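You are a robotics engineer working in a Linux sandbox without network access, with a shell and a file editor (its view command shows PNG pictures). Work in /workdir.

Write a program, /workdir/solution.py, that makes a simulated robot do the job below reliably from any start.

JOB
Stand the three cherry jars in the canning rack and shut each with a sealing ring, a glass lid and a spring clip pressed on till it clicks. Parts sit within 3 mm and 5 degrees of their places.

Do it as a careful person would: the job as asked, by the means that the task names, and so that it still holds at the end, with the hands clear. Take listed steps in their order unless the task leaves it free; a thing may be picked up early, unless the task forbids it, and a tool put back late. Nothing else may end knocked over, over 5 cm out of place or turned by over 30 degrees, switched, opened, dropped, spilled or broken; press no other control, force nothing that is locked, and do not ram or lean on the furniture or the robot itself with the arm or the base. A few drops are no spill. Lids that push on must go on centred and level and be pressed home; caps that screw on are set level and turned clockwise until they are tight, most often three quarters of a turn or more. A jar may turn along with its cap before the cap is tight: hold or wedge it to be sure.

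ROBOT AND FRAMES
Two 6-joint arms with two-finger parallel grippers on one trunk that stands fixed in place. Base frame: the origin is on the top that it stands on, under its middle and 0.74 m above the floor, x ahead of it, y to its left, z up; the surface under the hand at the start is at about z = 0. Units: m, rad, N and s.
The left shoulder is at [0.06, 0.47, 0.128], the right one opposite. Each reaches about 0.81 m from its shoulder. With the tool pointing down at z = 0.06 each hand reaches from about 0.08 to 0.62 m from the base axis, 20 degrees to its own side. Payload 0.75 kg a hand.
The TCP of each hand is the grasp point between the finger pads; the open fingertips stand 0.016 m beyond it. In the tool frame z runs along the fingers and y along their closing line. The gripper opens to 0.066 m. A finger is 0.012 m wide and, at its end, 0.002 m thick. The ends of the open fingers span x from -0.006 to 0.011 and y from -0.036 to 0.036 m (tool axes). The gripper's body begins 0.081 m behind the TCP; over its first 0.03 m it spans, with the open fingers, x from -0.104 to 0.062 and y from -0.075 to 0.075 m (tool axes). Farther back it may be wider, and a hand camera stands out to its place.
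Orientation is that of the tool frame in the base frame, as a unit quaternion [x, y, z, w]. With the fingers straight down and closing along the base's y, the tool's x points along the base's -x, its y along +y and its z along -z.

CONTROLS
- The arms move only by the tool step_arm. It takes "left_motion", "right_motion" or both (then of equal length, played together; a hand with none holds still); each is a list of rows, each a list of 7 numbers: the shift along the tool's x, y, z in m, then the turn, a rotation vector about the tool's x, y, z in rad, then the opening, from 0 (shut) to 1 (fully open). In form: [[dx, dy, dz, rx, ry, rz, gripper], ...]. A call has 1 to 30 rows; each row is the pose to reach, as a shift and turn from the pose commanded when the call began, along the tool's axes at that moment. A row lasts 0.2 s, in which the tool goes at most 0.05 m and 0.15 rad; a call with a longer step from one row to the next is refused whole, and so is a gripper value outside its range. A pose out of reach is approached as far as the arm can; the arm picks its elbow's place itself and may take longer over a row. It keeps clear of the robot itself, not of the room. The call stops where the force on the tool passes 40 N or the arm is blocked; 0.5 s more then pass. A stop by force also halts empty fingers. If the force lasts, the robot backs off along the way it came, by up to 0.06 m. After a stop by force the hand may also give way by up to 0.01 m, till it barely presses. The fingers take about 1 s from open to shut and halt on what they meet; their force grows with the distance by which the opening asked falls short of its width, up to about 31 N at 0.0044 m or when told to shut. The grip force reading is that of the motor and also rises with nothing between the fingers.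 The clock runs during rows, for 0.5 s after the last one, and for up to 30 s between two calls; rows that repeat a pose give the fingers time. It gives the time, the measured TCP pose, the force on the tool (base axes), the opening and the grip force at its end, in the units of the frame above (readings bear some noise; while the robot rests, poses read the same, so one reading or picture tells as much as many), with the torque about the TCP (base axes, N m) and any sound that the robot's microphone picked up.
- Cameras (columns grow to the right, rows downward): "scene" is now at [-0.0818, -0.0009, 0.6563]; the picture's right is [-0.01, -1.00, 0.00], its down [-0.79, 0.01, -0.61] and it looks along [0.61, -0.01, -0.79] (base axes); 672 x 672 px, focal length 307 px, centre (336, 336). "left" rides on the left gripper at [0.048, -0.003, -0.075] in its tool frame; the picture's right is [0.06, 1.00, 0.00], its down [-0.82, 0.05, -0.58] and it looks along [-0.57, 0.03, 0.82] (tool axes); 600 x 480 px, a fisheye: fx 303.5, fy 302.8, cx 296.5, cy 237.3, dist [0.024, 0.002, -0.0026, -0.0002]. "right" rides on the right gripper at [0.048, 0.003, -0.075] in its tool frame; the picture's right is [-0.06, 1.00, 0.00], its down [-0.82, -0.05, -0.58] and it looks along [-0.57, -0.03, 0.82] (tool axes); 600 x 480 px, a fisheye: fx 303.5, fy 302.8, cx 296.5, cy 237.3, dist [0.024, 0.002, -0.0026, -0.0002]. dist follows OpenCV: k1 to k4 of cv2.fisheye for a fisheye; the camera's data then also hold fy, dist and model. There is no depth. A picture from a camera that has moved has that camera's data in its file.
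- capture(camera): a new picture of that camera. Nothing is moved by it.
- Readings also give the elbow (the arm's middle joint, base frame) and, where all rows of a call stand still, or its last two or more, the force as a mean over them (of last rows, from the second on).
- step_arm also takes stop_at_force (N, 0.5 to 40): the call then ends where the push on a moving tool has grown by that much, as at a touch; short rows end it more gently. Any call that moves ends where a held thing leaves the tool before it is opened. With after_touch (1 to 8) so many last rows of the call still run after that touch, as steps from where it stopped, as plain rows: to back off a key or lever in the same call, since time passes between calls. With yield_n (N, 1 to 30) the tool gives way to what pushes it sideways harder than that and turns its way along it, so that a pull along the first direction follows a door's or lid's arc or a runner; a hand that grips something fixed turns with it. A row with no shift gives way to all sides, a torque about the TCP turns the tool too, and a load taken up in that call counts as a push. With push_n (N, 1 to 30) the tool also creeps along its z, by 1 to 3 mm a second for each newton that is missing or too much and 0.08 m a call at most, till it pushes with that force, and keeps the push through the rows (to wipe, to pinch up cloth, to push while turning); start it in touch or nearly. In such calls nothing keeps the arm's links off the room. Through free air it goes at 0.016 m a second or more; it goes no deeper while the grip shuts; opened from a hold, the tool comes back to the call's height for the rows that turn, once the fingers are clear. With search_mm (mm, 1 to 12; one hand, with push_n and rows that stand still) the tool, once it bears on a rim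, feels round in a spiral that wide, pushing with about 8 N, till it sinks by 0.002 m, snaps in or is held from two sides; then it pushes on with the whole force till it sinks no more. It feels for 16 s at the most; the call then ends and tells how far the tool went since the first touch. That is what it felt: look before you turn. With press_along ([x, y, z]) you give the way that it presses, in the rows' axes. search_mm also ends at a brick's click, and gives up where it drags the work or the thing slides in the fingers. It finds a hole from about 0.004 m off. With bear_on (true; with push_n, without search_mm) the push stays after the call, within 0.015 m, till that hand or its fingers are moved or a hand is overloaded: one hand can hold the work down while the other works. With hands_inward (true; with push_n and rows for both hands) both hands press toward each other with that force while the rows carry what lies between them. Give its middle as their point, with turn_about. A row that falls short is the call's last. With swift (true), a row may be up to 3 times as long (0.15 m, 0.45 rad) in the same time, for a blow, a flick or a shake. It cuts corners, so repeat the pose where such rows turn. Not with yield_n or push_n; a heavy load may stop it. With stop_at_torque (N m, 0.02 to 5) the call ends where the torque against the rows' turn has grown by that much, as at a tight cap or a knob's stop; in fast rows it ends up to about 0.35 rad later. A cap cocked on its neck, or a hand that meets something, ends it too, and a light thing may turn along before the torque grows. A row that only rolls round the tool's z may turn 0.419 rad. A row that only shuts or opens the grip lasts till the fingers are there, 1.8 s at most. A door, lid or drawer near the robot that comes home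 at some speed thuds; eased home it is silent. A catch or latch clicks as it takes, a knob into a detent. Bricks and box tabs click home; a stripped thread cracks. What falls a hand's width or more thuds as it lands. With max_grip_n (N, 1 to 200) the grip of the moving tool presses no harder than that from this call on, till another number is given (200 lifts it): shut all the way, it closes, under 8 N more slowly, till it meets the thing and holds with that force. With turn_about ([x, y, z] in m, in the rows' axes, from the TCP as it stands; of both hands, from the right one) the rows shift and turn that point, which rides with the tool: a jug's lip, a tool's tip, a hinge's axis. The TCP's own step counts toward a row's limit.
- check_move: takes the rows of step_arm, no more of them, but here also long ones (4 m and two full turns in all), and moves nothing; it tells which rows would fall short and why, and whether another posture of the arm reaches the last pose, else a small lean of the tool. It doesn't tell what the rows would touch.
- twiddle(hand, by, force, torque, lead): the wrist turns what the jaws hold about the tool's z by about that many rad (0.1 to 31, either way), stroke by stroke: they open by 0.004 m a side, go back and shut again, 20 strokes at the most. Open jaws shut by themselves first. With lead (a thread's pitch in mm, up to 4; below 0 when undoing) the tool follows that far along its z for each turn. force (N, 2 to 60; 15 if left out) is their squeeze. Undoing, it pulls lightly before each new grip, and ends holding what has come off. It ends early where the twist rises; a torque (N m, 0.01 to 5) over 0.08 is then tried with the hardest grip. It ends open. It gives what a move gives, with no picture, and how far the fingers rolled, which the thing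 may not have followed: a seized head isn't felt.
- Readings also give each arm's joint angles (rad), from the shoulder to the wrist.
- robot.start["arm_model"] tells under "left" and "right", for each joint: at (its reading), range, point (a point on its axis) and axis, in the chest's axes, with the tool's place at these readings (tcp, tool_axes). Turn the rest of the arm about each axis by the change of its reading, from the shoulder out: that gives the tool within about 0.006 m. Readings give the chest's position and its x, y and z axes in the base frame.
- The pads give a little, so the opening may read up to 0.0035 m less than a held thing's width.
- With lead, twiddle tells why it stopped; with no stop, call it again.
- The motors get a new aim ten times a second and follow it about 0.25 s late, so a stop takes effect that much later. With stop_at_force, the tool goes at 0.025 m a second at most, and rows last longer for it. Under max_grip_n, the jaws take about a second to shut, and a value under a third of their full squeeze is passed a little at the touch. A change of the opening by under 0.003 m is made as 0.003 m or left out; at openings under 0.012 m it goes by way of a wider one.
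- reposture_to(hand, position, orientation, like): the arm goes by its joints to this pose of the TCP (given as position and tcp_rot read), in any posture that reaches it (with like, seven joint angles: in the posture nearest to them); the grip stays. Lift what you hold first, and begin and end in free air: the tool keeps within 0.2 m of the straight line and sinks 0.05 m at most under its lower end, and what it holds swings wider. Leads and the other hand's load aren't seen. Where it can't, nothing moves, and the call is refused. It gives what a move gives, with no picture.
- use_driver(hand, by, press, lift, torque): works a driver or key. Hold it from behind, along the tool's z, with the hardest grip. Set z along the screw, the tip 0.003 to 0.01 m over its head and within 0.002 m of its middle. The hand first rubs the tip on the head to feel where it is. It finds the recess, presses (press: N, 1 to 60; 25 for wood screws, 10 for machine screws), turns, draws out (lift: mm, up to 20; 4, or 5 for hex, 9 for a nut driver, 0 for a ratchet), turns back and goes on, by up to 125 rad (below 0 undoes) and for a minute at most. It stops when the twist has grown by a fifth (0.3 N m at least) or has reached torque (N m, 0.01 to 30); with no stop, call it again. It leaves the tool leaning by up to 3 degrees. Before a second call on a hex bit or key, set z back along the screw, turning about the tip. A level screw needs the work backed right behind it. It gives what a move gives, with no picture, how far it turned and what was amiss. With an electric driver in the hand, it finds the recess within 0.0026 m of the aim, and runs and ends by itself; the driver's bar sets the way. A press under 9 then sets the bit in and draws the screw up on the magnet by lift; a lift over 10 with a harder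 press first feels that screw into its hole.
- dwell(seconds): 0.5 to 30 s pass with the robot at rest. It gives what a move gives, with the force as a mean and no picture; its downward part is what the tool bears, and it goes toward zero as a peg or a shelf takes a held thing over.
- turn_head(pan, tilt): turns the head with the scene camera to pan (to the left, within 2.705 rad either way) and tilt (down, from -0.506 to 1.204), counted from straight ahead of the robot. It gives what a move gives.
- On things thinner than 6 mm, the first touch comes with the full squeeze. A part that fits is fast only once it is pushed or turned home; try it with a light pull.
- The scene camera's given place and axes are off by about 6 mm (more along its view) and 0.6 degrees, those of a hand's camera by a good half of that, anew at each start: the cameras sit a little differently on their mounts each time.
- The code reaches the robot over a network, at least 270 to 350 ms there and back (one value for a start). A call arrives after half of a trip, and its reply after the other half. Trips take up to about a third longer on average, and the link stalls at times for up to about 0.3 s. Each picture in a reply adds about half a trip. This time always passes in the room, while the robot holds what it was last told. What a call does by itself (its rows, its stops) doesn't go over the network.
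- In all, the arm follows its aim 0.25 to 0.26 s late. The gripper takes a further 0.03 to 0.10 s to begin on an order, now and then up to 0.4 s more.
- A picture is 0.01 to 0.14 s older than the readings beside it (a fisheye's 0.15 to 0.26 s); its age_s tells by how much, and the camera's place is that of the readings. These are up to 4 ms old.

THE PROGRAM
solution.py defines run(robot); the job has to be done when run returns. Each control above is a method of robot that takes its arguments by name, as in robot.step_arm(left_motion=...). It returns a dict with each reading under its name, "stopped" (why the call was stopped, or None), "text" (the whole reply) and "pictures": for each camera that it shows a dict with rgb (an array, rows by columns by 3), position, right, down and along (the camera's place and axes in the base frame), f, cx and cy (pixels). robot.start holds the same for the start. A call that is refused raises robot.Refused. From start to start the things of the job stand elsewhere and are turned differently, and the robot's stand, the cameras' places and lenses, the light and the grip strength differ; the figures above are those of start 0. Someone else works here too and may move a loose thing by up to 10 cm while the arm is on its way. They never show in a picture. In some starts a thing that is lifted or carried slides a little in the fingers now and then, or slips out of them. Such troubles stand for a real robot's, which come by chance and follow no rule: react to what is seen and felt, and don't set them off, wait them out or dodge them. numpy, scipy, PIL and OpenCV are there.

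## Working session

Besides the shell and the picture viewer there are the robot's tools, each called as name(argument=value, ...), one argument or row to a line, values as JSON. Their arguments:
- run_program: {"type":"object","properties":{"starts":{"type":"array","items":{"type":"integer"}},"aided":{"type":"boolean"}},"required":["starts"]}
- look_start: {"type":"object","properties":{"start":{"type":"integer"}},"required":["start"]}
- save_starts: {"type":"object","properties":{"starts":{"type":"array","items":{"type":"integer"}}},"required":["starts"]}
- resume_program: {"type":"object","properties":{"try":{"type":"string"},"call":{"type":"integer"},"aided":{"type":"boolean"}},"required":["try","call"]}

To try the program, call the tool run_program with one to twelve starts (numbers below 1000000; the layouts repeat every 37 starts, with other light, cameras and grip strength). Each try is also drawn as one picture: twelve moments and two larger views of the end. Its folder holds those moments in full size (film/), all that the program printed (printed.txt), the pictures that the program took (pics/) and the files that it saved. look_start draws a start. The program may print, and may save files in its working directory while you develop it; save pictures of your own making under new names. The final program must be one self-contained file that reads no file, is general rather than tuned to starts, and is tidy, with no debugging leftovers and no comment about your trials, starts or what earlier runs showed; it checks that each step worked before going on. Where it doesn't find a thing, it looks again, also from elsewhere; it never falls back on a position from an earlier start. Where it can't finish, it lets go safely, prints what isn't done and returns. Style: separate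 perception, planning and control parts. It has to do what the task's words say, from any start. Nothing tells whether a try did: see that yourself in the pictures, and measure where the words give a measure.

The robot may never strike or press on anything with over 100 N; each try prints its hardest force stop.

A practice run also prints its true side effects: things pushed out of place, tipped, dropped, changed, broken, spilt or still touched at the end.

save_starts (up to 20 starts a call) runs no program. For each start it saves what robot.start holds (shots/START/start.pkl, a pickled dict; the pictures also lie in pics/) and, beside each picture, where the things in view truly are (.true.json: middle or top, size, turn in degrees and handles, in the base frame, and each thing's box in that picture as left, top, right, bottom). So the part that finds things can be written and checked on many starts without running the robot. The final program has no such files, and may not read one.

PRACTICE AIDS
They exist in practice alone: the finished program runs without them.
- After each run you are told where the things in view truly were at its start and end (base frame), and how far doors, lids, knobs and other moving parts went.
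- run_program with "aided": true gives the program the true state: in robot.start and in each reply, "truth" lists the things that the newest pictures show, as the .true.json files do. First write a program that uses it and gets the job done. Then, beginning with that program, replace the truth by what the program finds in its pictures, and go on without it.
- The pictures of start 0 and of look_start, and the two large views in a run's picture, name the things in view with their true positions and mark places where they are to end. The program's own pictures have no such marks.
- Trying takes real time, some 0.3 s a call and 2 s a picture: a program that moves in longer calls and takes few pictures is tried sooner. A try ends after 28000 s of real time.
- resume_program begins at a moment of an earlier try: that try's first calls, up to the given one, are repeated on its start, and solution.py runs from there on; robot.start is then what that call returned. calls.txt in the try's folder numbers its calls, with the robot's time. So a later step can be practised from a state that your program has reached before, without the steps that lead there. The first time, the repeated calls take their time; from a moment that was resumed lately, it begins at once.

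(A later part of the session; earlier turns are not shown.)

```bash
cd /workdir && cat dev/src/50_* dev/src/55_*
```

```text
# =====================================================================================
# Planning
# =====================================================================================

@dataclass
class Box:
    frame: np.ndarray
    half: tuple

    def distance(self, points):
        beyond = np.abs((points - self.frame[:3, 3]) @ self.frame[:3, :3]) - self.half
        return norm(np.maximum(beyond, 0), axis=-1) + np.minimum(beyond.max(-1), 0)


@dataclass
class Drum:
    """A cylinder about the z axis of a frame."""
    frame: np.ndarray
    radius: float
    bottom: float
    top: float

    def distance(self, points):
        local = (points - self.frame[:3, 3]) @ self.frame[:3, :3]
        out = np.hypot(local[..., 0], local[..., 1]) - self.radius
        up = np.maximum(local[..., 2] - self.top, self.bottom - local[..., 2])
        return np.hypot(np.maximum(out, 0), np.maximum(up, 0)) + np.minimum(np.maximum(out, up), 0)


@dataclass
class Rod:
    start: np.ndarray
    end: np.ndarray
    radius: float

    def distance(self, points):
        along, offset = self.end - self.start, points - self.start
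        share = np.clip((offset * along).sum(-1) / (along * along).sum(-1), 0, 1)
        return norm(offset - share[..., None] * along, axis=-1) - self.radius


def box_points(low, high, spacing):
    """Points over the surface of a box."""
    lines = [np.linspace(a, b, int(np.ceil((b - a) / spacing)) + 1) for a, b in zip(low, high)]
    grid = np.stack(np.meshgrid(*lines), -1).reshape(-1, 3)
    return grid[(np.isclose(grid, low) | np.isclose(grid, high)).any(1)]


def drum_points(radius, low, high):
    return np.concatenate([radius * spokes(12) + height * Z
                           for height in np.linspace(low, high, int((high - low) / 0.03) + 2)])


FINGER_TIP = 0.016
TIP = np.array([0.003, 0.0, FINGER_TIP])
FULL_OPENING = 0.066
# Cross-sections of a finger: place along the tool's z, least and greatest x, thickness.
FINGER_SECTIONS = np.array([[-0.081, -0.02, 0.02, 0.03], [-0.052, -0.028, 0.029, 0.032],
                            [-0.04, -0.023, 0.023, 0.029], [-0.02, -0.014, 0.018, 0.02],
                            [0.0, -0.008, 0.013, 0.0095], [FINGER_TIP, -0.003, 0.009, 0.003]])
HAND_BODY = np.concatenate([box_points((-0.022, -0.078, -0.098), (0.022, 0.078, -0.075), 0.025),
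                            box_points((-0.118, -0.024, -0.135), (-0.04, 0.024, -0.096), 0.025),
                            box_points((0.042, -0.012, -0.092), (0.062, 0.012, -0.072), 0.02),
                            drum_points(0.04, -0.19, -0.1)])


def finger_points(width):
    points = []
    for z in (FINGER_TIP, 0.008, 0.0, -0.012, -0.026, -0.04, -0.052, -0.066):
        low, high, thick = (np.interp(z, FINGER_SECTIONS[:, 0], FINGER_SECTIONS[:, k]) for k in (1, 2, 3))
        points += [(x, sign * (width / 2 + y), z)
                   for x in (low, high) for y in (0.0, thick) for sign in (-1, 1)]
    return np.array(points)


def hand_points(width, load=None):
    """Points over the hand and its load, and the room that each is to be given."""
    points = np.concatenate([HAND_BODY, finger_points(width)])
    room = np.interp(points[:, 2], (-0.07, FINGER_TIP), (0.007, 0.0))
    if load is None:
        return points, room
    return np.r_[points, load], np.r_[room, np.zeros(len(load))]


def robot_fixtures(shoulders):
    """The head's pole and the feet of the arms."""
    shapes = [Drum(pose(), 0.055, 0.0, 0.12), Rod(0.1 * Z, np.array([-0.09, 0.0, 0.6]), 0.03)]
    for shoulder in shoulders:
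        foot = pose(shoulder * (1, 1, 0))
        shapes += [Drum(foot, 0.105, 0.0, 0.02), Drum(foot, 0.07, 0.0, 0.16),
                   Box(foot @ pose((-0.12, 0.0, 0.04)), (0.09, 0.06, 0.04))]
    return shapes


def arm_shapes(model, q):
    """An arm as an obstacle for the other."""
    (elbow, wrist, _), tool = model.nominal.chain(q), model.tool(q)
    return [Rod(model.nominal.shoulder, elbow, 0.07), Rod(elbow, wrist, 0.06),
            Rod(wrist, tool[:3, 3], 0.05), Box(tool @ pose((-0.02, 0, -0.08)), (0.1, 0.09, 0.065))]


class Planner:
    """Collision checks and paths for one arm with its fingers and load as they are.

    upright is a direction in the tool frame that paths are to keep pointing upwards.
    """

    JOINT_MARGIN = 0.12
    LEAST_ELBOW, LEAST_WRIST = 0.5, 0.25
    MOST_FOREARM_ROLL = 1.75
    LINK_RADIUS = 0.045
    GUARD_RADIUS = 0.122  # the robot itself keeps its hands this far from their feet
    STEPS = np.array([0.03, 0.03, 0.04, 0.08, 0.08, 0.12])

    def __init__(self, model, obstacles, width=FULL_OPENING, load=None, upright=None):
        self.model, self.obstacles, self.upright = model, obstacles, upright
        self.points, self.room = hand_points(width, load)
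        self.bare = len(self.points) - (0 if load is None else len(load))
        foot = model.nominal.shoulder * (1, 1, 0)
        self.guard = Rod(foot, foot + 0.04 * Z, self.GUARD_RADIUS)
        self.low = model.nominal.low + self.JOINT_MARGIN
        self.high = model.nominal.high - self.JOINT_MARGIN
        self.low[[2, 3, 4]] = self.LEAST_ELBOW, -self.MOST_FOREARM_ROLL, self.LEAST_WRIST
        self.high[3] = self.MOST_FOREARM_ROLL

    def allowed(self, q, slack=0.0):
        return np.all((q >= self.low - slack) & (q <= self.high + slack), -1)

    def clearance(self, path):
        """The least gap to anything, for each set of joint angles."""
        path = np.atleast_2d(path)
        elbow, wrist, read = self.model.nominal.chain(path)
        tools = self.model.tool(path)
        hand, as_read = (self.points @ frames[:, :3, :3].transpose(0, 2, 1) + frames[:, None, :3, 3]
                         for frames in (tools, read))
        shares = np.linspace(0, 1.05, 8)[:, None]
        forearm = elbow[:, None] + shares * (wrist - elbow)[:, None]
        upper_arm = Rod(self.model.nominal.shoulder, elbow[:, None], self.LINK_RADIUS)
        gaps = (np.minimum(hand[..., 2] + 0.002, upper_arm.distance(hand)) - self.room).min(1)
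        gaps = np.minimum(gaps, self.guard.distance(as_read[:, :self.bare]).min(1))
        middle = tools[:, :3, 3] - 0.06 * tools[:, :3, 2]
        for shape in self.obstacles:
            gaps = np.minimum(gaps, shape.distance(forearm).min(1) - self.LINK_RADIUS)
            near = shape.distance(middle) < gaps + 0.16
            if near.any():
                gaps[near] = np.minimum(gaps[near], (shape.distance(hand[near]) - self.room).min(1))
        return gaps

    def _levelled(self, path):
        """The same places of the wrist with the hand turned so that its load stands upright."""
        if self.upright is None:
            return path
        tools = self.model.tool(path)
        up = tools[:, :3, :3] @ self.upright
        righting = unit(np.cross(up, Z)) * np.arccos(np.clip(up[:, 2:], -1, 1))
        axes = Rotation.from_rotvec(righting).as_matrix() @ tools[:, :3, :3]
        return self.model.joints(
            pose(tools[:, :3, 3] + Kinematics.HAND * (axes[:, :, 2] - tools[:, :3, 2]), axes))

    def _between(self, first, second):
        count = int(np.nan_to_num(np.abs(second - first) / self.STEPS).max()) + 2
        return self._levelled(np.linspace(first, second, count))

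    def _free(self, first, second, room):
        path = self._between(first, second)
        return (self.allowed(path[1:-1], self.JOINT_MARGIN).all() and np.abs(np.diff(path, axis=0)).max() < 0.3
                and (self.clearance(path) > room(path)).all())

    def route(self, start, goal, margin=0.025):
        """Joint angles along a free path, which keeps less than the margin only near its ends."""
        ends, gaps = self.model.tool(np.array([start, goal]))[:, :3, 3], self.clearance([start, goal])
        for growth in (0.3, 0.1, 0.0):
            def room(path):
                away = norm(self.model.tool(path)[:, None, :3, 3] - ends, axis=2)
                return np.minimum(margin, (gaps - 0.002 + growth * np.maximum(away - 0.03, 0)).min(1))

            for corners in self._ways(start, goal, room):
                if all(self._free(a, b, room) for a, b in zip(corners, corners[1:])):
                    self._straighten(corners, room)
                    return np.concatenate([[start]] + [self._between(a, b)[1:] for a, b in zip(corners, corners[1:])])
        raise Trouble("there is no free way for the arm")

    def _ways(self, start, goal, room):
        """Corners of paths to try: straight, over the top, then by way of random postures."""
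        yield [start, goal]
        for lift in (0.07, 0.14, 0.22, 0.32, 0.45):
            yield [start, *self._levelled(np.array([start, goal]) + (0, -lift, 0, 0, lift / 2, 0)), goal]
        random, reached = np.random.default_rng(0), ([], [])
        for attempt in range(300):
            end, spread = (start, goal)[attempt % 2], min(1.0, 0.1 + attempt / 100)
            stray = random.normal(size=6) * (0.5, 0.4, 0.4, 0.4, 0.4, 0.6) - (0, 0.5, 0.1, 0, -0.3, 0)
            via = end + random.uniform() ** 2 * (start + goal - 2 * end) + spread * stray
            via = self._levelled(np.clip(via, self.low, self.high)[None])[0]
            if not self.allowed(via) or self.clearance(via) <= room(via[None]):
                continue
            ahead, behind = (next((way for way in [[first]] + ways[-4:] if self._free(way[-1], via, room)), None)
                             for first, ways in zip((start, goal), reached))
            if ahead and behind:
                yield ahead + [via] + behind[::-1]
            for way, ways in zip((ahead, behind), reached):
                ways += [way + [via]] if way else []

    def _straighten(self, corners, room):
        for _, k in itertools.product(range(3), range(1, len(corners) - 1)):
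            corner = self._levelled((corners[k - 1] + 6 * corners[k] + corners[k + 1])[None] / 8)[0]
            if self._free(corners[k - 1], corner, room) and self._free(corner, corners[k + 1], room):
                corners[k] = corner

    def best(self, tools, near, margin, costs=0.0):
        """Joint angles for the cheapest of some tool poses that is in reach and clear, or None."""
        q = self.model.joints(np.array(tools))
        prices = np.where(self.allowed(q), travel(near, q) + strain(q) + costs, np.inf)
        return next((q[k] for k in np.argsort(prices)[:np.isfinite(prices).sum()]
                     if self.clearance(q[k])[0] > margin), None)

    def landing(self, tools, rise, costs=0.0):
        """Of tool poses that are entered from rise away, the cheapest: (cost, index)."""
        tools = np.array(tools)
        q, above = self.model.joints(tools), self.model.joints(pose(rise) @ tools)
        fits = self.allowed(q) & self.allowed(above) & (np.abs(above - q).max(1) < 0.7)
        leans = np.arccos(np.clip(-tools[:, 2, 2], -1, 1))
        prices = np.where(fits, strain(q) + 0.3 * leans ** 2 + costs, np.inf)
        best = (np.inf, None)
        for k in np.argsort(prices):
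            if prices[k] >= best[0]:
                break
            gap = self.clearance(np.linspace(q[k], above[k], 4)).min()
            if gap > 0.0:
                best = min(best, (prices[k] + 60 * max(0.0, 0.005 - gap), k))
        return best


def strain(q):
    """A price for postures that are stretched, twisted or near the straight wrist."""
    return (0.6 * np.maximum(0, 1.1 - q[..., 2]) + 0.05 * q[..., 3] ** 2
            + 0.5 * np.maximum(0, 0.6 - q[..., 4]) + 0.2 * np.maximum(0, np.abs(q[..., 5]) - 2.4))


def travel(first, second):
    """A rough price of moving between two sets of joint angles."""
    return np.abs(second - first) @ (0.3, 0.3, 0.2, 0.15, 0.1, 0.1)


SIGHT = unit(np.array([-0.25, 0.0, 1.0]))


def viewing_pose(model, target, distance, azimuth, slant, roll):
    """A tool pose that shows target clear of the fingers, seen slanted towards azimuth."""
    level = turn(1, -np.arctan2(SIGHT[0], SIGHT[2]))
    axes = tool_axes(azimuth, slant) @ turn(2, roll) @ level
    return pose(target - axes @ (model.mount[:3, 3] + distance * SIGHT), axes)


def plan_view(planner, q, target, distance, seen_from=(), slant=0.35, along=0 * X):
    """Joint angles for a clear look at target: about that slanted, along a line, and unlike earlier looks."""
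    options = []
    for tilt, azimuth in itertools.product((0.1, 0.35, 0.6, 0.85, 1.05), np.arange(12) * np.pi / 6):
        back = np.cos(tilt) * Z - np.sin(tilt) * heading(azimuth)
        sight = target + np.linspace(0.035, distance, 20)[:, None] * back
        hidden = sum(shape.distance(sight).min() < 0.012 for shape in planner.obstacles)
        alike = sum(max(0.0, 0.75 - angle_between(back, eye - target)) for eye in seen_from)
        cost = abs(tilt - slant) + 2.0 * hidden + 3.0 * alike - 2.0 * abs(back @ along)
        options += [(viewing_pose(planner.model, target, distance, azimuth, tilt, roll), cost)
                    for roll in np.arange(8) * np.pi / 4]
    tools, costs = zip(*options)
    return planner.best(tools, q, 0.025, np.array(costs))


def rack_viewpoints(planner, centre, count):
    """Joint angles for varied looks at the rack."""
    outward = bearing(centre - planner.model.nominal.shoulder)
    draws = np.random.default_rng(0).uniform((0.19, outward - 1.8, 0.0, -np.pi), (0.34, outward + 1.8, 0.85, np.pi), (600, 4))
    q = planner.model.joints(np.array([viewing_pose(planner.model, centre, *draw) for draw in draws]))
    q = q[planner.allowed(q)]
    return list(q[planner.clearance(q) > 0.045][:count])


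def pinch_pose(point, azimuth, lean):
    """The tool pose with the middle of the fingertips at point and a level closing line."""
    axes = tool_axes(azimuth, lean)
    return pose(point - axes @ TIP, axes)


HULLS = {"jar": drum_points(JAR_RADIUS, 0.0, JAR_HEIGHT),
         "ring": np.r_[drum_points(RING_OUTER, 0.0, RING_HEIGHT), [TAB_END * X]],
         "lid": np.r_[drum_points(LID_RADIUS, LID_PLUG, LID_HEIGHT), 0.017 * spokes(12)],
         "clip": np.r_[CLIP_LINE - CLIP_HALF * Y, CLIP_LINE + CLIP_HALF * Y]}
SYMMETRY = {"jar": 24, "ring": 1, "lid": 24, "clip": 2}


def about_z(count):
    return np.array([flat_pose(0, 0, 0, angle) for angle in np.arange(count) * 2 * np.pi / count])


def thing_shapes(thing):
    frame = thing.frame
    if thing.kind == "jar":
        return [Drum(frame, JAR_RADIUS, 0.0, JAR_FLANGE), Drum(frame, 0.0224, 0.0, JAR_HEIGHT)]
    if thing.kind == "lid":
        return [Drum(frame, LID_RADIUS, 0.0, LID_HEIGHT)]
    if thing.kind == "ring":
        return [Drum(frame, RING_OUTER, 0.0, RING_HEIGHT),
                Box(frame @ pose((0.033, 0.0, 0.0015)), (0.005, TAB_HALF, 0.0015))]
    return [Box(frame @ pose((x, 0.0, z)), (width, CLIP_HALF, height)) for x, z, width, height in (
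        (0.0, 0.007, 0.012, 0.007), (0.0, 0.0, 0.03, 0.002), (0.031, -0.013, 0.003, 0.014), (-0.031, -0.013, 0.003, 0.014))]


def furniture_shapes(name, frame):
    if name == "rack":
        return ([Drum(frame, RACK_RADIUS, 0.0, PLATE_TOP)]
                + [Drum(frame @ pose(cup), CUP_RADIUS, 0.0, CUP_TOP - PLATE_TOP) for cup in CUPS]
                + [Box(frame @ flat_pose(*HANDLE_OUT * heading(angle), angle), (0.005, HANDLE_HALF, HANDLE_TOP))
                   for angle in HANDLES])
    if name == "ring board":
        return [Box(frame, (*RING_BOARD, BOARD_TOP))] + [
            Drum(frame @ pose(peg), radius, 0.0, top) for peg in PEGS for radius, top in ((0.028, 0.019), (0.021, 0.022))]
    if name == "clip board":
        return [Box(frame, (*CLIP_BOARD, BOARD_TOP))] + [
            Box(frame @ pose(k * BLOCK_PITCH * X), (*BLOCK_HALF, BLOCK_TOP)) for k in (-1, 0, 1)]
    if name == "pot":
        return [Drum(frame, POT_RADIUS, 0.0, POT_HEIGHT), Box(frame @ pose(0.135 * Z), (0.05, POT_HANDLES, 0.025))]
    slope, length = np.arctan2(LEAFLET_HEIGHT, LEAFLET_DEPTH), np.hypot(LEAFLET_HEIGHT, LEAFLET_DEPTH)
    return [Box(frame @ pose(rotation=turn(1, -slope)) @ pose((length / 2, 0.0, -0.05)), (length / 2, LEAFLET_HALF, 0.055))]


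class World:
    """What is known of the table: furniture, loose things, and the parts that stand in the rack."""

    def __init__(self):
        self.furniture = {}
        self.loose = []
        self.stacks = [{} for _ in CUPS]

    @property
    def rack(self):
        return self.furniture["rack"]

    def part(self, kind, cup):
        return Thing(kind, self.rack @ self.stacks[cup][kind])

    def seat(self, kind, cup):
        """Where a part belongs: over the foot of the jar that stands in that cup."""
        foot = CUPS[cup].copy()
        if kind != "jar":
            foot[:2] = apply(self.stacks[cup]["jar"], JAR_FLANGE * Z)[:2]
        return self.rack @ pose(foot + SEATS[kind] * Z)

    def cup_under(self, thing):
        """The cup whose jar a thing lies on, or None."""
        return next((cup for cup, stack in enumerate(self.stacks)
                     if "jar" in stack and norm(thing.position - self.seat("ring", cup)[:3, 3]) < 0.025), None)

    def shapes(self, without=None):
        things = self.loose + [self.part(kind, cup) for cup, stack in enumerate(self.stacks) for kind in stack]
        return ([shape for item in self.furniture.items() for shape in furniture_shapes(*item)]
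                + [shape for thing in things if thing is not without for shape in thing_shapes(thing)])


@dataclass(eq=False)
class Grasp:
    """A way to hold a thing: the tool in the thing's frame, and what the fingers do.

    opening is set before, width is read while holding; use tells what the hold is good for.
    """
    tool: np.ndarray
    opening: float
    width: float
    force: float
    cost: float = 0.0
    use: str = "any"


def ring_grasp(lean, depth):
    """By the tab, the fingers' lowest corner that deep under the ring and their edge clear of it."""
    if lean >= 0:
        corner = RING_OUTER + (RING_HEIGHT + depth) * np.tan(lean + rad(14))
        tip = (corner + 0.006 * np.cos(lean), 0.0, 0.006 * np.sin(lean) - depth)
    else:
        tip = (RING_OUTER + 0.001 + 0.006 * np.cos(lean), 0.0, -depth)
    return Grasp(pinch_pose(tip, 0.0, lean), 0.022, 0.0092, 18, 0.3 * abs(lean) + 0.5 * (depth < 0))


def clip_grasps():
    """By the hump, to stand the clip on a lid; or by a flat part of its strip, to shift it."""
    grasps = [Grasp(pinch_pose((0.0, -0.001, 0.009), rad(90), rad(lean)), 0.036, 0.022, 10, cost, "seat")
              for lean, cost in ((-45, 0.0), (-50, 0.05), (-41, 0.05))]
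    for lean, cost in ((0, 0.0), (-20, 0.2)):
        grasps.append(Grasp(pinch_pose((0.0, 0.0, 0.007), rad(90), rad(lean)), 0.036, 0.022, 10, cost, "upright"))
    lying = pose(rotation=turn(0, -np.pi / 2))
    spots = [(x, 0.011, rad(90), 0.0) for x in (-0.0294, 0.0294)] + [(x, -0.0006, 0.0, 0.4) for x in (-0.02, 0.02)]
    for (x, y, along, cost), roll, lean in itertools.product(spots, (0, np.pi), rad([0, 17, -17, 32, -32])):
        tool = lying @ pinch_pose((x, y, -0.002), along + roll, lean)
        grasps.append(Grasp(tool, 0.013, 0.003, 200, cost + 0.4 * abs(lean), "shift"))
    return grasps


LEANS = rad([0, 12, -12, 22, -22, 31, -31, 39, -39, 46])
GRASPS = {"jar": [Grasp(pinch_pose(0.055 * Z, 0.0, lean), FULL_OPENING, 0.054, 200) for lean in LEANS],
          "ring": ([ring_grasp(lean, 0.0015) for lean in LEANS]
                   + [ring_grasp(lean, -0.0005) for lean in LEANS if lean >= 0]),
          "lid": [Grasp(pinch_pose(0.011 * Z, 0.0, lean), FULL_OPENING, 0.0547, 18) for lean in LEANS],
          "clip": clip_grasps()}
# How far above its place a thing, or above a thing the hand, is clear of it.
HEADROOM = {"jar": 0.04, "ring": 0.025, "lid": 0.025, "clip": 0.04}
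STAGING_COST = 0.7


@dataclass
class Move:
    """Picking a thing up and putting it down with one arm."""
    cost: float = np.inf
    side: str = None
    grasp: Grasp = None
    source: np.ndarray = None
    goal: np.ndarray = None
    final: bool = False


class Handling:
    """Chooses arm and grasp, and a spot to set a thing down on where one move will not do."""

    def __init__(self, models, obstacles, kind):
        self.models, self.obstacles, self.kind = models, obstacles, kind
        self.planners = {(side, opening): Planner(model, obstacles, opening) for side, model in models.items()
                         for opening in {grasp.opening for grasp in GRASPS[kind]}}
        self.ways = list(itertools.product(models, GRASPS[kind]))

    def landings(self, ways, frames, up=Z, costs=0.0, failed=()):
        """For each way (side, grasp) that works at one of these poses of the thing: (cost, pose)."""
        found = {}
        for side, grasp in ways:
            tools = frames @ grasp.tool
            alike = sum(np.maximum(0, 0.6 - norm(to_rotvec(axes.T @ tools[:, :3, :3]), axis=1)) for axes in failed)
            cost, k = self.planners[side, grasp.opening].landing(tools, HEADROOM[self.kind] * up, costs + alike)
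            if k is not None:
                found[side, grasp] = (cost + grasp.cost / 2, frames[k])
        return found

    def picks(self, thing, ways=None):
        lying = abs(thing.frame[2, 2]) < 0.7
        flat = lying and thing.up[2] > np.cos(rad(4))
        uses = {"any", "shift" if lying else "upright"} | ({"seat"} if flat or not lying else set())
        return self.landings([way for way in (self.ways if ways is None else ways) if way[1].use in uses],
                             thing.frame @ about_z(SYMMETRY[self.kind]), thing.up, failed=thing.failed)

    def seatings(self, goals, costs=0.0):
        return self.landings([way for way in self.ways if way[1].use != "shift"], goals, Z, costs)

    def spots(self, count):
        """Free places on the table, roomy ones and those between the arms first."""
        points = Plan((0.1, -0.36), (0.47, 0.45), 0.02).points(0.0).reshape(-1, 3)
        room = np.min([shape.distance(points) for shape in self.obstacles], 0)
        merit = np.minimum(room, 0.09) - 0.12 * np.abs(points[:, 1])
        chosen = []
        for point in points[np.argsort(-merit)][room[np.argsort(-merit)] > 0.046]:
            if len(chosen) < count and all(norm(point - other) > 0.055 for other in chosen):
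                chosen.append(point)
        return chosen

    def stages(self):
        """Poses in which the thing can be set down on the way."""
        if self.kind == "clip":
            lying = pose((0.0, -0.006, CLIP_HALF), turn(0, np.pi / 2))
            return [pose(spot) @ spin @ lying for spot in self.spots(14) for spin in about_z(18)]
        return [pose(spot) @ spin for spot in self.spots(6) for spin in about_z(12 if self.kind == "ring" else 1)]

    def plan(self, thing, seatings):
        """The first move of the cheapest way of bringing a thing to its seat."""
        picks = self.picks(thing)
        best = cheapest(picks, seatings)
        best.final = True
        least = min((cost for cost, _ in picks.values()), default=np.inf) + STAGING_COST
        if least + min((cost for cost, _ in seatings.values()), default=np.inf) >= best.cost:
            return best
        onward = [(cheapest(self.picks(Thing(self.kind, stage), list(seatings)), seatings).cost, stage)
                  for stage in self.stages()]
        for cost, stage in sorted(onward, key=lambda option: option[0]):
            if least + cost >= best.cost:
                break
            first = cheapest(picks, self.landings(picks, stage @ about_z(SYMMETRY[self.kind])))
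            first.cost += STAGING_COST + cost
            best = min(best, first, key=lambda move: move.cost)
        return best


def cheapest(picks, landings):
    moves = [Move(picks[way][0] + landings[way][0], *way, picks[way][1], landings[way][1])
             for way in picks if way in landings]
    return min(moves, key=lambda move: move.cost, default=Move())


def tab_clash(tab, span):
    """A price for the angle between a ring's tab and a clip's span, which keeps the legs off the tab."""
    apart = np.abs(wrap(tab - span, np.pi))
    return np.where(apart < rad(40), np.inf, 0.1 * (np.pi / 2 - apart))


def plan_seatings(models, world, fixtures, kind, cup, without=None):
    """How the arms can bring a part of this kind down on its seat."""
    goals, costs = world.seat(kind, cup) @ about_z(24), 0.0
    yaws = bearing(goals[:, :3, 0].T)
    if kind == "clip":
        costs = tab_clash(bearing(world.part("ring", cup).frame[:, 0]), yaws)
    if kind == "ring":
        lids = [Drum(world.seat("lid", k), LID_RADIUS, 0.0, LID_HEIGHT) for k, stack in enumerate(world.stacks) if stack]
        later = Handling(models, world.shapes(without) + fixtures + lids, "clip")
        ways = [way for way in later.ways if way[1].use == "seat"]
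        clips = [min((cost + 0.3 * (side == "right") for (side, _), (cost, _) in later.landings(ways, goal[None]).items()),
                     default=9.0) for goal in world.seat("clip", cup) @ about_z(24)]
        costs = np.min(tab_clash(yaws[:, None], yaws) + clips, 1) - min(clips)
    return Handling(models, world.shapes(without) + fixtures, kind).seatings(goals, costs)


def centred(hold, grasp):
    """A thing's pose in the tool frame once the closing fingers have drawn it to their middle."""
    nominal = inv(grasp.tool)
    return shifted(nominal, (apply(hold, apply(grasp.tool, TIP)) - TIP) * (1, 0, 1))


def plan_press(models, obstacles, clip):
    """The arm and its tool pose for pressing on the middle of a clip's hump with shut fingers."""
    top = apply(clip.frame, 0.014 * Z)
    tools = np.array([pinch_pose(top + 0.006 * np.sin(abs(lean)) * Z + 0.005 * np.sign(lean) * heading(azimuth), azimuth, lean)
                      for lean in rad([0, 12, -12, 22, -22, 31, -31]) for azimuth in np.arange(24) * np.pi / 12])
    options = [(*Planner(model, obstacles, 0.0).landing(pose(0.006 * Z) @ tools, 0.03 * Z), side) for side, model in models.items()]
    _, k, side = min(options, key=lambda option: option[0])
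    if k is None:
        raise Trouble("no hand can press on the clip")
    return side, tools[k]
```

```bash
cd /workdir && cat dev/src/60_* dev/src/70_*
```

```text
# =====================================================================================
# Control
# =====================================================================================

class Arm:
    """Drives one arm, allowing for the sag and the friction of its soft joints."""

    STIFFNESS = np.array([140.0, 270.0, 240.0, 56.0, 108.0, 10.4])
    SAG = np.array([0.0, 0.0026, 0.002, 0.015, 0.012, 0.0])
    FRICTION = np.array([0.002, 0.006, 0.005, 0.0035, 0.0035, 0.0035])
    LOAD_FRICTION = np.array([0.0, 0.0011, 0.0004, 0.0, 0.002, 0.0])
    LEAST_MOVE = np.array([0.003, 0.002, 0.002, 0.001, 0.001, 0.002])
    ROW_SHIFT, ROW_TURN, MOST_ROWS = 0.048, 0.145, 30

    def __init__(self, robot, side):
        self.robot, self.side = robot, side
        self.model = ArmModel(robot.start, side)
        self.nominal = self.model.nominal
        self.opening = FULL_OPENING
        self.load, self.payload = None, 0.0
        self.heard = []
        self._read(robot.start)
        self.aim, self.aim_known = None, False

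    @property
    def tool(self):
        return self.model.tool(self.q)

    @property
    def holding(self):
        return abs(self.width - self.load.grasp.width) < min(0.004, 0.6 * self.load.grasp.width)

    def take(self, load):
        self.load, self.payload = load, JAR_MASS if load and load.thing.kind == "jar" else 0.0

    def _read(self, reply):
        """Take the joint angles that best agree with all the readings."""
        nominal, side = self.nominal, self.side
        coarse = np.array(reply[side + "_joint angles"])[nominal.JOINTS] * nominal.sign
        axes = Rotation.from_quat(reply[side + "_tcp_rot"]).as_matrix()

        def misfit(q):
            elbow, _, tool = nominal.chain(q)
            twist = tool[:3, :3].T @ axes
            return np.r_[(tool[:3, 3] - reply[side + "_position"]) / 1e-4,
                         (twist - twist.T)[[2, 0, 1], [1, 2, 0]] / 1.4e-3,
                         (elbow - reply[side + "_elbow"]) / 3e-4, (q - coarse) / 6e-4]

        value, slope = slopes(misfit, coarse, np.full(6, 1e-5))
        self.q = coarse - np.linalg.lstsq(slope, value, rcond=None)[0]
        self.width = reply[side + "_gripper_width"]
        self.reply = reply
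        self.heard += [reply["heard"]] if reply.get("heard") else []

    def _balanced(self, q):
        """The joint command that just bears the weight of arm and payload at q."""
        own = self.nominal.gravity(q)
        return q - self.SAG * own - (self.nominal.gravity(q, self.payload) - own) / self.STIFFNESS

    def _friction(self, q):
        return self.FRICTION + self.LOAD_FRICTION * np.abs(self.nominal.gravity(q, self.payload))

    def _commands(self, path):
        """Joint commands that lead through a path, each joint pulled on by its friction."""
        going, last, commands = np.zeros(6), self.q, []
        idle = np.abs(np.subtract(path, self.q)).max(0) < self.LEAST_MOVE
        for q in path:
            going, last = np.clip(going + (q - last) / self.LEAST_MOVE, -1, 1), q
            commands.append(np.where(idle, self._balanced(self.q), self._balanced(q) + going * self._friction(q)))
        return np.array(commands)

    def take_over(self):
        """Give the arm a known aim where it stands."""
        command = self._balanced(self.q)
        self.aim = self.nominal.forward(command)
        try:
            self._read(self.robot.reposture_to(
                hand=self.side, position=self.aim[:3, 3].tolist(),
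                orientation=Rotation.from_matrix(self.aim[:3, :3]).as_quat().tolist(),
                like=np.insert(command * self.nominal.sign, 2, 0.0).tolist()))
            self.aim_known = True
        except self.robot.Refused:
            self.aim_known = False

    def _send(self, aims, **options):
        """Play aims of the tool as rows, with rows between them where they lie far apart."""
        rows, last = [], self.aim
        for aim in aims:
            count = int(max(norm(aim[:3, 3] - last[:3, 3]) / self.ROW_SHIFT,
                            norm(to_rotvec(inv(last) @ aim)) / self.ROW_TURN)) + 1
            rows += [blend(last, aim, (k + 1) / count) for k in range(count)]
            last = aim
        for first in range(0, len(rows), self.MOST_ROWS):
            chunk = rows[first:first + self.MOST_ROWS]
            steps = inv(self.aim) @ np.array(chunk)
            motion = np.c_[steps[:, :3, 3], to_rotvec(steps), np.full(len(chunk), self.opening / FULL_OPENING)]
            reply = self.robot.step_arm(**{self.side + "_motion": motion.tolist()}, **options)
            self._read(reply)
            self.aim = chunk[-1]
            why = reply["stopped"] or next((reply[key] for key in reply if "out of reach" in key), None)
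            if why:
                self.take_over()
                raise Trouble(f"the {self.side} arm was stopped: {why}")

    def play(self, path, bias=0.0):
        """Go through joint angles, one set a row."""
        self._send(self.nominal.forward(self._commands(path) + bias))

    def timed(self, corners, pace):
        """Rows along a path in joint space that start and end gently; pace is in metres a row."""
        dense = np.concatenate([corners[:1]] + [
            np.linspace(a, b, int(np.abs(b - a).max() / 0.04) + 2)[1:] for a, b in zip(corners, corners[1:])])
        tools = self.nominal.forward(dense)
        lengths = np.maximum(norm(np.diff(tools[:, :3, 3], axis=0), axis=1),
                             norm(to_rotvec(inv(tools[:-1]) @ tools[1:]), axis=1) / 3.2)
        along = np.r_[0, np.cumsum(lengths + 1e-9)]
        count = max(2, int(np.ceil(along[-1] / pace)) + 1)
        speeds = np.minimum(1, np.minimum(np.arange(count) + 0.7, count - np.arange(count) - 0.3) / 1.7)
        marks = along[-1] * np.cumsum(speeds) / speeds.sum()
        return np.transpose([np.interp(marks, along, joint) for joint in dense.T])

    def travel(self, corners, pace=0.04):
        """Follow a path through free air."""
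        if not self.aim_known:
            self.take_over()
        self.play(self.timed(np.asarray(corners), pace))
        if norm(self.tool[:3, 3] - self.model.tool(corners[-1])[:3, 3]) > 0.02:
            self.take_over()
            raise Trouble(f"the {self.side} arm fell short of its goal")

    def straight(self, start, goal, pace):
        """Joint angles, one set a row, along a straight line between two tool poses."""
        length = max(norm(goal[:3, 3] - start[:3, 3]), norm(to_rotvec(inv(start) @ goal)) / 3.2)
        count = max(1, int(np.ceil(length / pace - 1e-6)))
        path = self.model.joints(np.array([blend(start, goal, (k + 1) / count) for k in range(count)]))
        if not np.all((path > self.nominal.low) & (path < self.nominal.high)):
            raise Trouble(f"a pose is out of the {self.side} arm's reach")
        return list(path)

    def shift(self, step, pace=0.006):
        """Move the tool along a straight line without turning it."""
        path = self.straight(self.tool, shifted(self.tool, step), pace)
        self.play(path + path[-1:] * 2)

    def miss(self, goal, point):
        """How far a point of the hand is from where it would be with the tool at goal."""
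        return apply(self.tool, point) - apply(goal, point)

    def _turns(self, point, step, first):
        """Turns of the joints from first on that move a point of the hand by step and turn the hand least.

        A step of two numbers leaves the point's height free.
        """
        levers = self.nominal.levers(self.q, apply(self.nominal.forward(self.q), point))[first:, :len(step)]
        slope = np.r_[levers.T, 0.03 * self.nominal.axes(self.q)[1][first:].T]
        return np.r_[np.zeros(first), np.linalg.lstsq(slope, np.r_[step, 0, 0, 0], rcond=None)[0]]

    def settle(self, goal, point, within=0.001):
        """Come down on to a pose in free air, again and again till a point of the hand is there."""
        q, above, bias = self.model.joints(goal), shifted(goal, 0.012 * Z), np.zeros(6)
        for _ in range(3):
            self.play(self.straight(self.tool, above, 0.012) + self.straight(above, goal, 0.004) + [q] * 2, bias)
            if norm(self.miss(goal, point) * (1, 1, 0.6)) < 0.003 and norm(to_rotvec(inv(goal) @ self.tool)) < 0.025:
                break
            bias += 0.7 * np.clip(q - self.q, -0.02, 0.02) * (0, 1, 1, 0, 1, 0)
        return self.trim(goal, point, within)

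    def trim(self, goal, point, within):
        """Take out a small level miss with the wrist alone, which backs off to come in at an even pace."""
        rising = self.nominal.levers(self.q, apply(self.nominal.forward(self.q), point))[:, 2]
        back = np.where(rising > 0, 1, -1) * (0, 0, 0, 1, 1, 0)
        bias = -back * self._friction(self.q)
        for attempt in range(8):
            miss = self.miss(goal, point)
            if norm(miss[:2]) < within * (1 + attempt / 12):
                break
            q = self.q + self._turns(point, -miss[:2], 3)
            self._send(self.nominal.forward(self._balanced(q) + [0.016 * back, 0.006 * back, bias, bias]))
            bias = bias + (q - self.q) * np.abs(back) * max(0.3, 0.7 / (attempt + 1))
        return self.miss(goal, point)

    def lower(self, goal, point, within=0.001, up=Z):
        """Bring a point of the hand down to where it is with the tool at goal; returns the height left.

        The last millimetres are left to elbow and wrist, as the shoulder moves in jerks.
        """
        left = self.miss(goal, point) @ up
        for _ in range(3):
            if left < within:
                break
            if left > 0.006:
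                self.shift(-self.miss(goal, point), 0.004)
            else:
                self.play(self.q + np.outer((0.35, 0.7, 1, 1, 1), self._turns(point, -self.miss(goal, point), 2)))
            before, left = left, self.miss(goal, point) @ up
            if left > before - 0.0005:
                break
        return left

    def rest(self):
        """Aim at where the arm stands, so that no joint is left straining against its friction."""
        self._send([self.nominal.forward(self._balanced(self.q))] * 2)

    def grip(self, width, force=200):
        """Set the opening and wait for the fingers."""
        self.opening = float(np.clip(width, 0.0, FULL_OPENING))
        self._send([self.aim] * 3, max_grip_n=force)

    def press(self, force):
        """Push down with the fingertips on what they touch."""
        levers = self.nominal.levers(self.q, apply(self.nominal.forward(self.q), TIP))
        self._send([self.nominal.forward(self._balanced(self.q) - force * levers[:, 2] / self.STIFFNESS)] * 4)

    def look(self):
        """A picture of the hand's camera with the arm at rest."""
        self.rest()
        view = View(self.robot.capture(camera=self.side)["pictures"][self.side], self.model.camera(self.q))
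        view.tool = self.tool
        fingers = np.r_[finger_points(self.width), [(-0.06, y, -0.06) for y in (-0.08, 0.08)]]
        for side in (-1, 1):
            view.hide(apply(view.tool, fingers[fingers[:, 1] * side >= 0]))
        view.clear[view.clear.shape[0] * 5 // 6:] = 0.0
        return view


@dataclass
class Load:
    """A thing in a hand, and its pose in the tool frame."""
    thing: Thing
    grasp: Grasp
    hold: np.ndarray


class Workcell:
    """Both arms among the things that are known: moves through free air, and looks."""

    def __init__(self, robot):
        self.robot = robot
        self.arms = {side: Arm(robot, side) for side in SIDES}
        self.models = {side: arm.model for side, arm in self.arms.items()}
        self.fixtures = robot_fixtures([arm.nominal.shoulder for arm in self.arms.values()])
        self.world = World()
        self.unexplored = [Box(pose(), (1.0, 1.0, 0.1)), Box(pose(X), (0.52, 1.0, 0.2))]
        self.parked = set()

    def other(self, arm):
        return next(other for other in self.arms.values() if other is not arm)

    def obstacles(self, without=None):
        return self.world.shapes(without) + self.fixtures + self.unexplored

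    def planner(self, arm, without=None):
        other, load = self.other(arm), arm.load
        shapes = self.obstacles(without) + arm_shapes(other.model, other.q)
        if load is None:
            return Planner(arm.model, shapes, arm.opening)
        upright = load.hold[:3, 2] if load.thing.kind == "jar" else None
        return Planner(arm.model, shapes, arm.width, apply(load.hold, HULLS[load.thing.kind]), upright)

    def go(self, arm, q, without=None):
        """Move to joint angles along a free path."""
        if q is None or not np.isfinite(q).all():
            raise Trouble(f"the {arm.side} arm can't get to where it is needed")
        self.parked.discard(arm)
        arm.travel(self.planner(arm, without).route(arm.q, q), 0.04 if arm.load is None else 0.028)

    def park(self, arm):
        if arm not in self.parked:
            shoulder = arm.nominal.shoulder
            outward = 0.5 * np.sign(shoulder[1])
            self.go(arm, arm.model.joints(
                pose(shoulder * (1, 1, 0) + 0.22 * heading(outward) + 0.28 * Z, tool_axes(outward))))
            self.parked.add(arm)

    def free_arm(self, side):
        """The arm of that side, with the other one out of its way."""
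        self.park(self.other(self.arms[side]))
        return self.arms[side]

    def nearest_side(self, point):
        """The arm for a look at a point: the one that is out already, unless it is far from it."""
        return min(SIDES, key=lambda side: norm(point - self.arms[side].nominal.shoulder)
                   + 0.15 * (self.arms[side] in self.parked))

    def look(self, arm, target):
        """A picture from where the hand is; near the rack it also tells where the rack stands."""
        view = arm.look()
        if norm((target - self.world.rack[:3, 3])[:2]) < RACK_RADIUS + 0.03:
            view.rack = locate_rack(view, self.world.rack)
            if view.rack is not None:
                self.world.furniture["rack"] = view.rack
        return view

    def look_at(self, arm, target, distance, seen=(), **wishes):
        """Go and take a picture of target, from another side than the views in seen."""
        planner, eyes = self.planner(arm), [view.eye for view in seen]
        postures = (plan_view(planner, arm.q, target, distance + more, eyes, **wishes) for more in (0.0, 0.05, 0.12))
        self.go(arm, next((q for q in postures if q is not None), None))
        return self.look(arm, target)

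    def overview(self):
        """A picture of the whole table from the head, with both arms out of the way."""
        for arm in self.arms.values():
            self.park(arm)
        self.robot.turn_head(pan=0.0, tilt=0.95)
        picture = self.robot.capture(camera="scene")["pictures"]["scene"]
        return View(picture, given_camera(picture))
```

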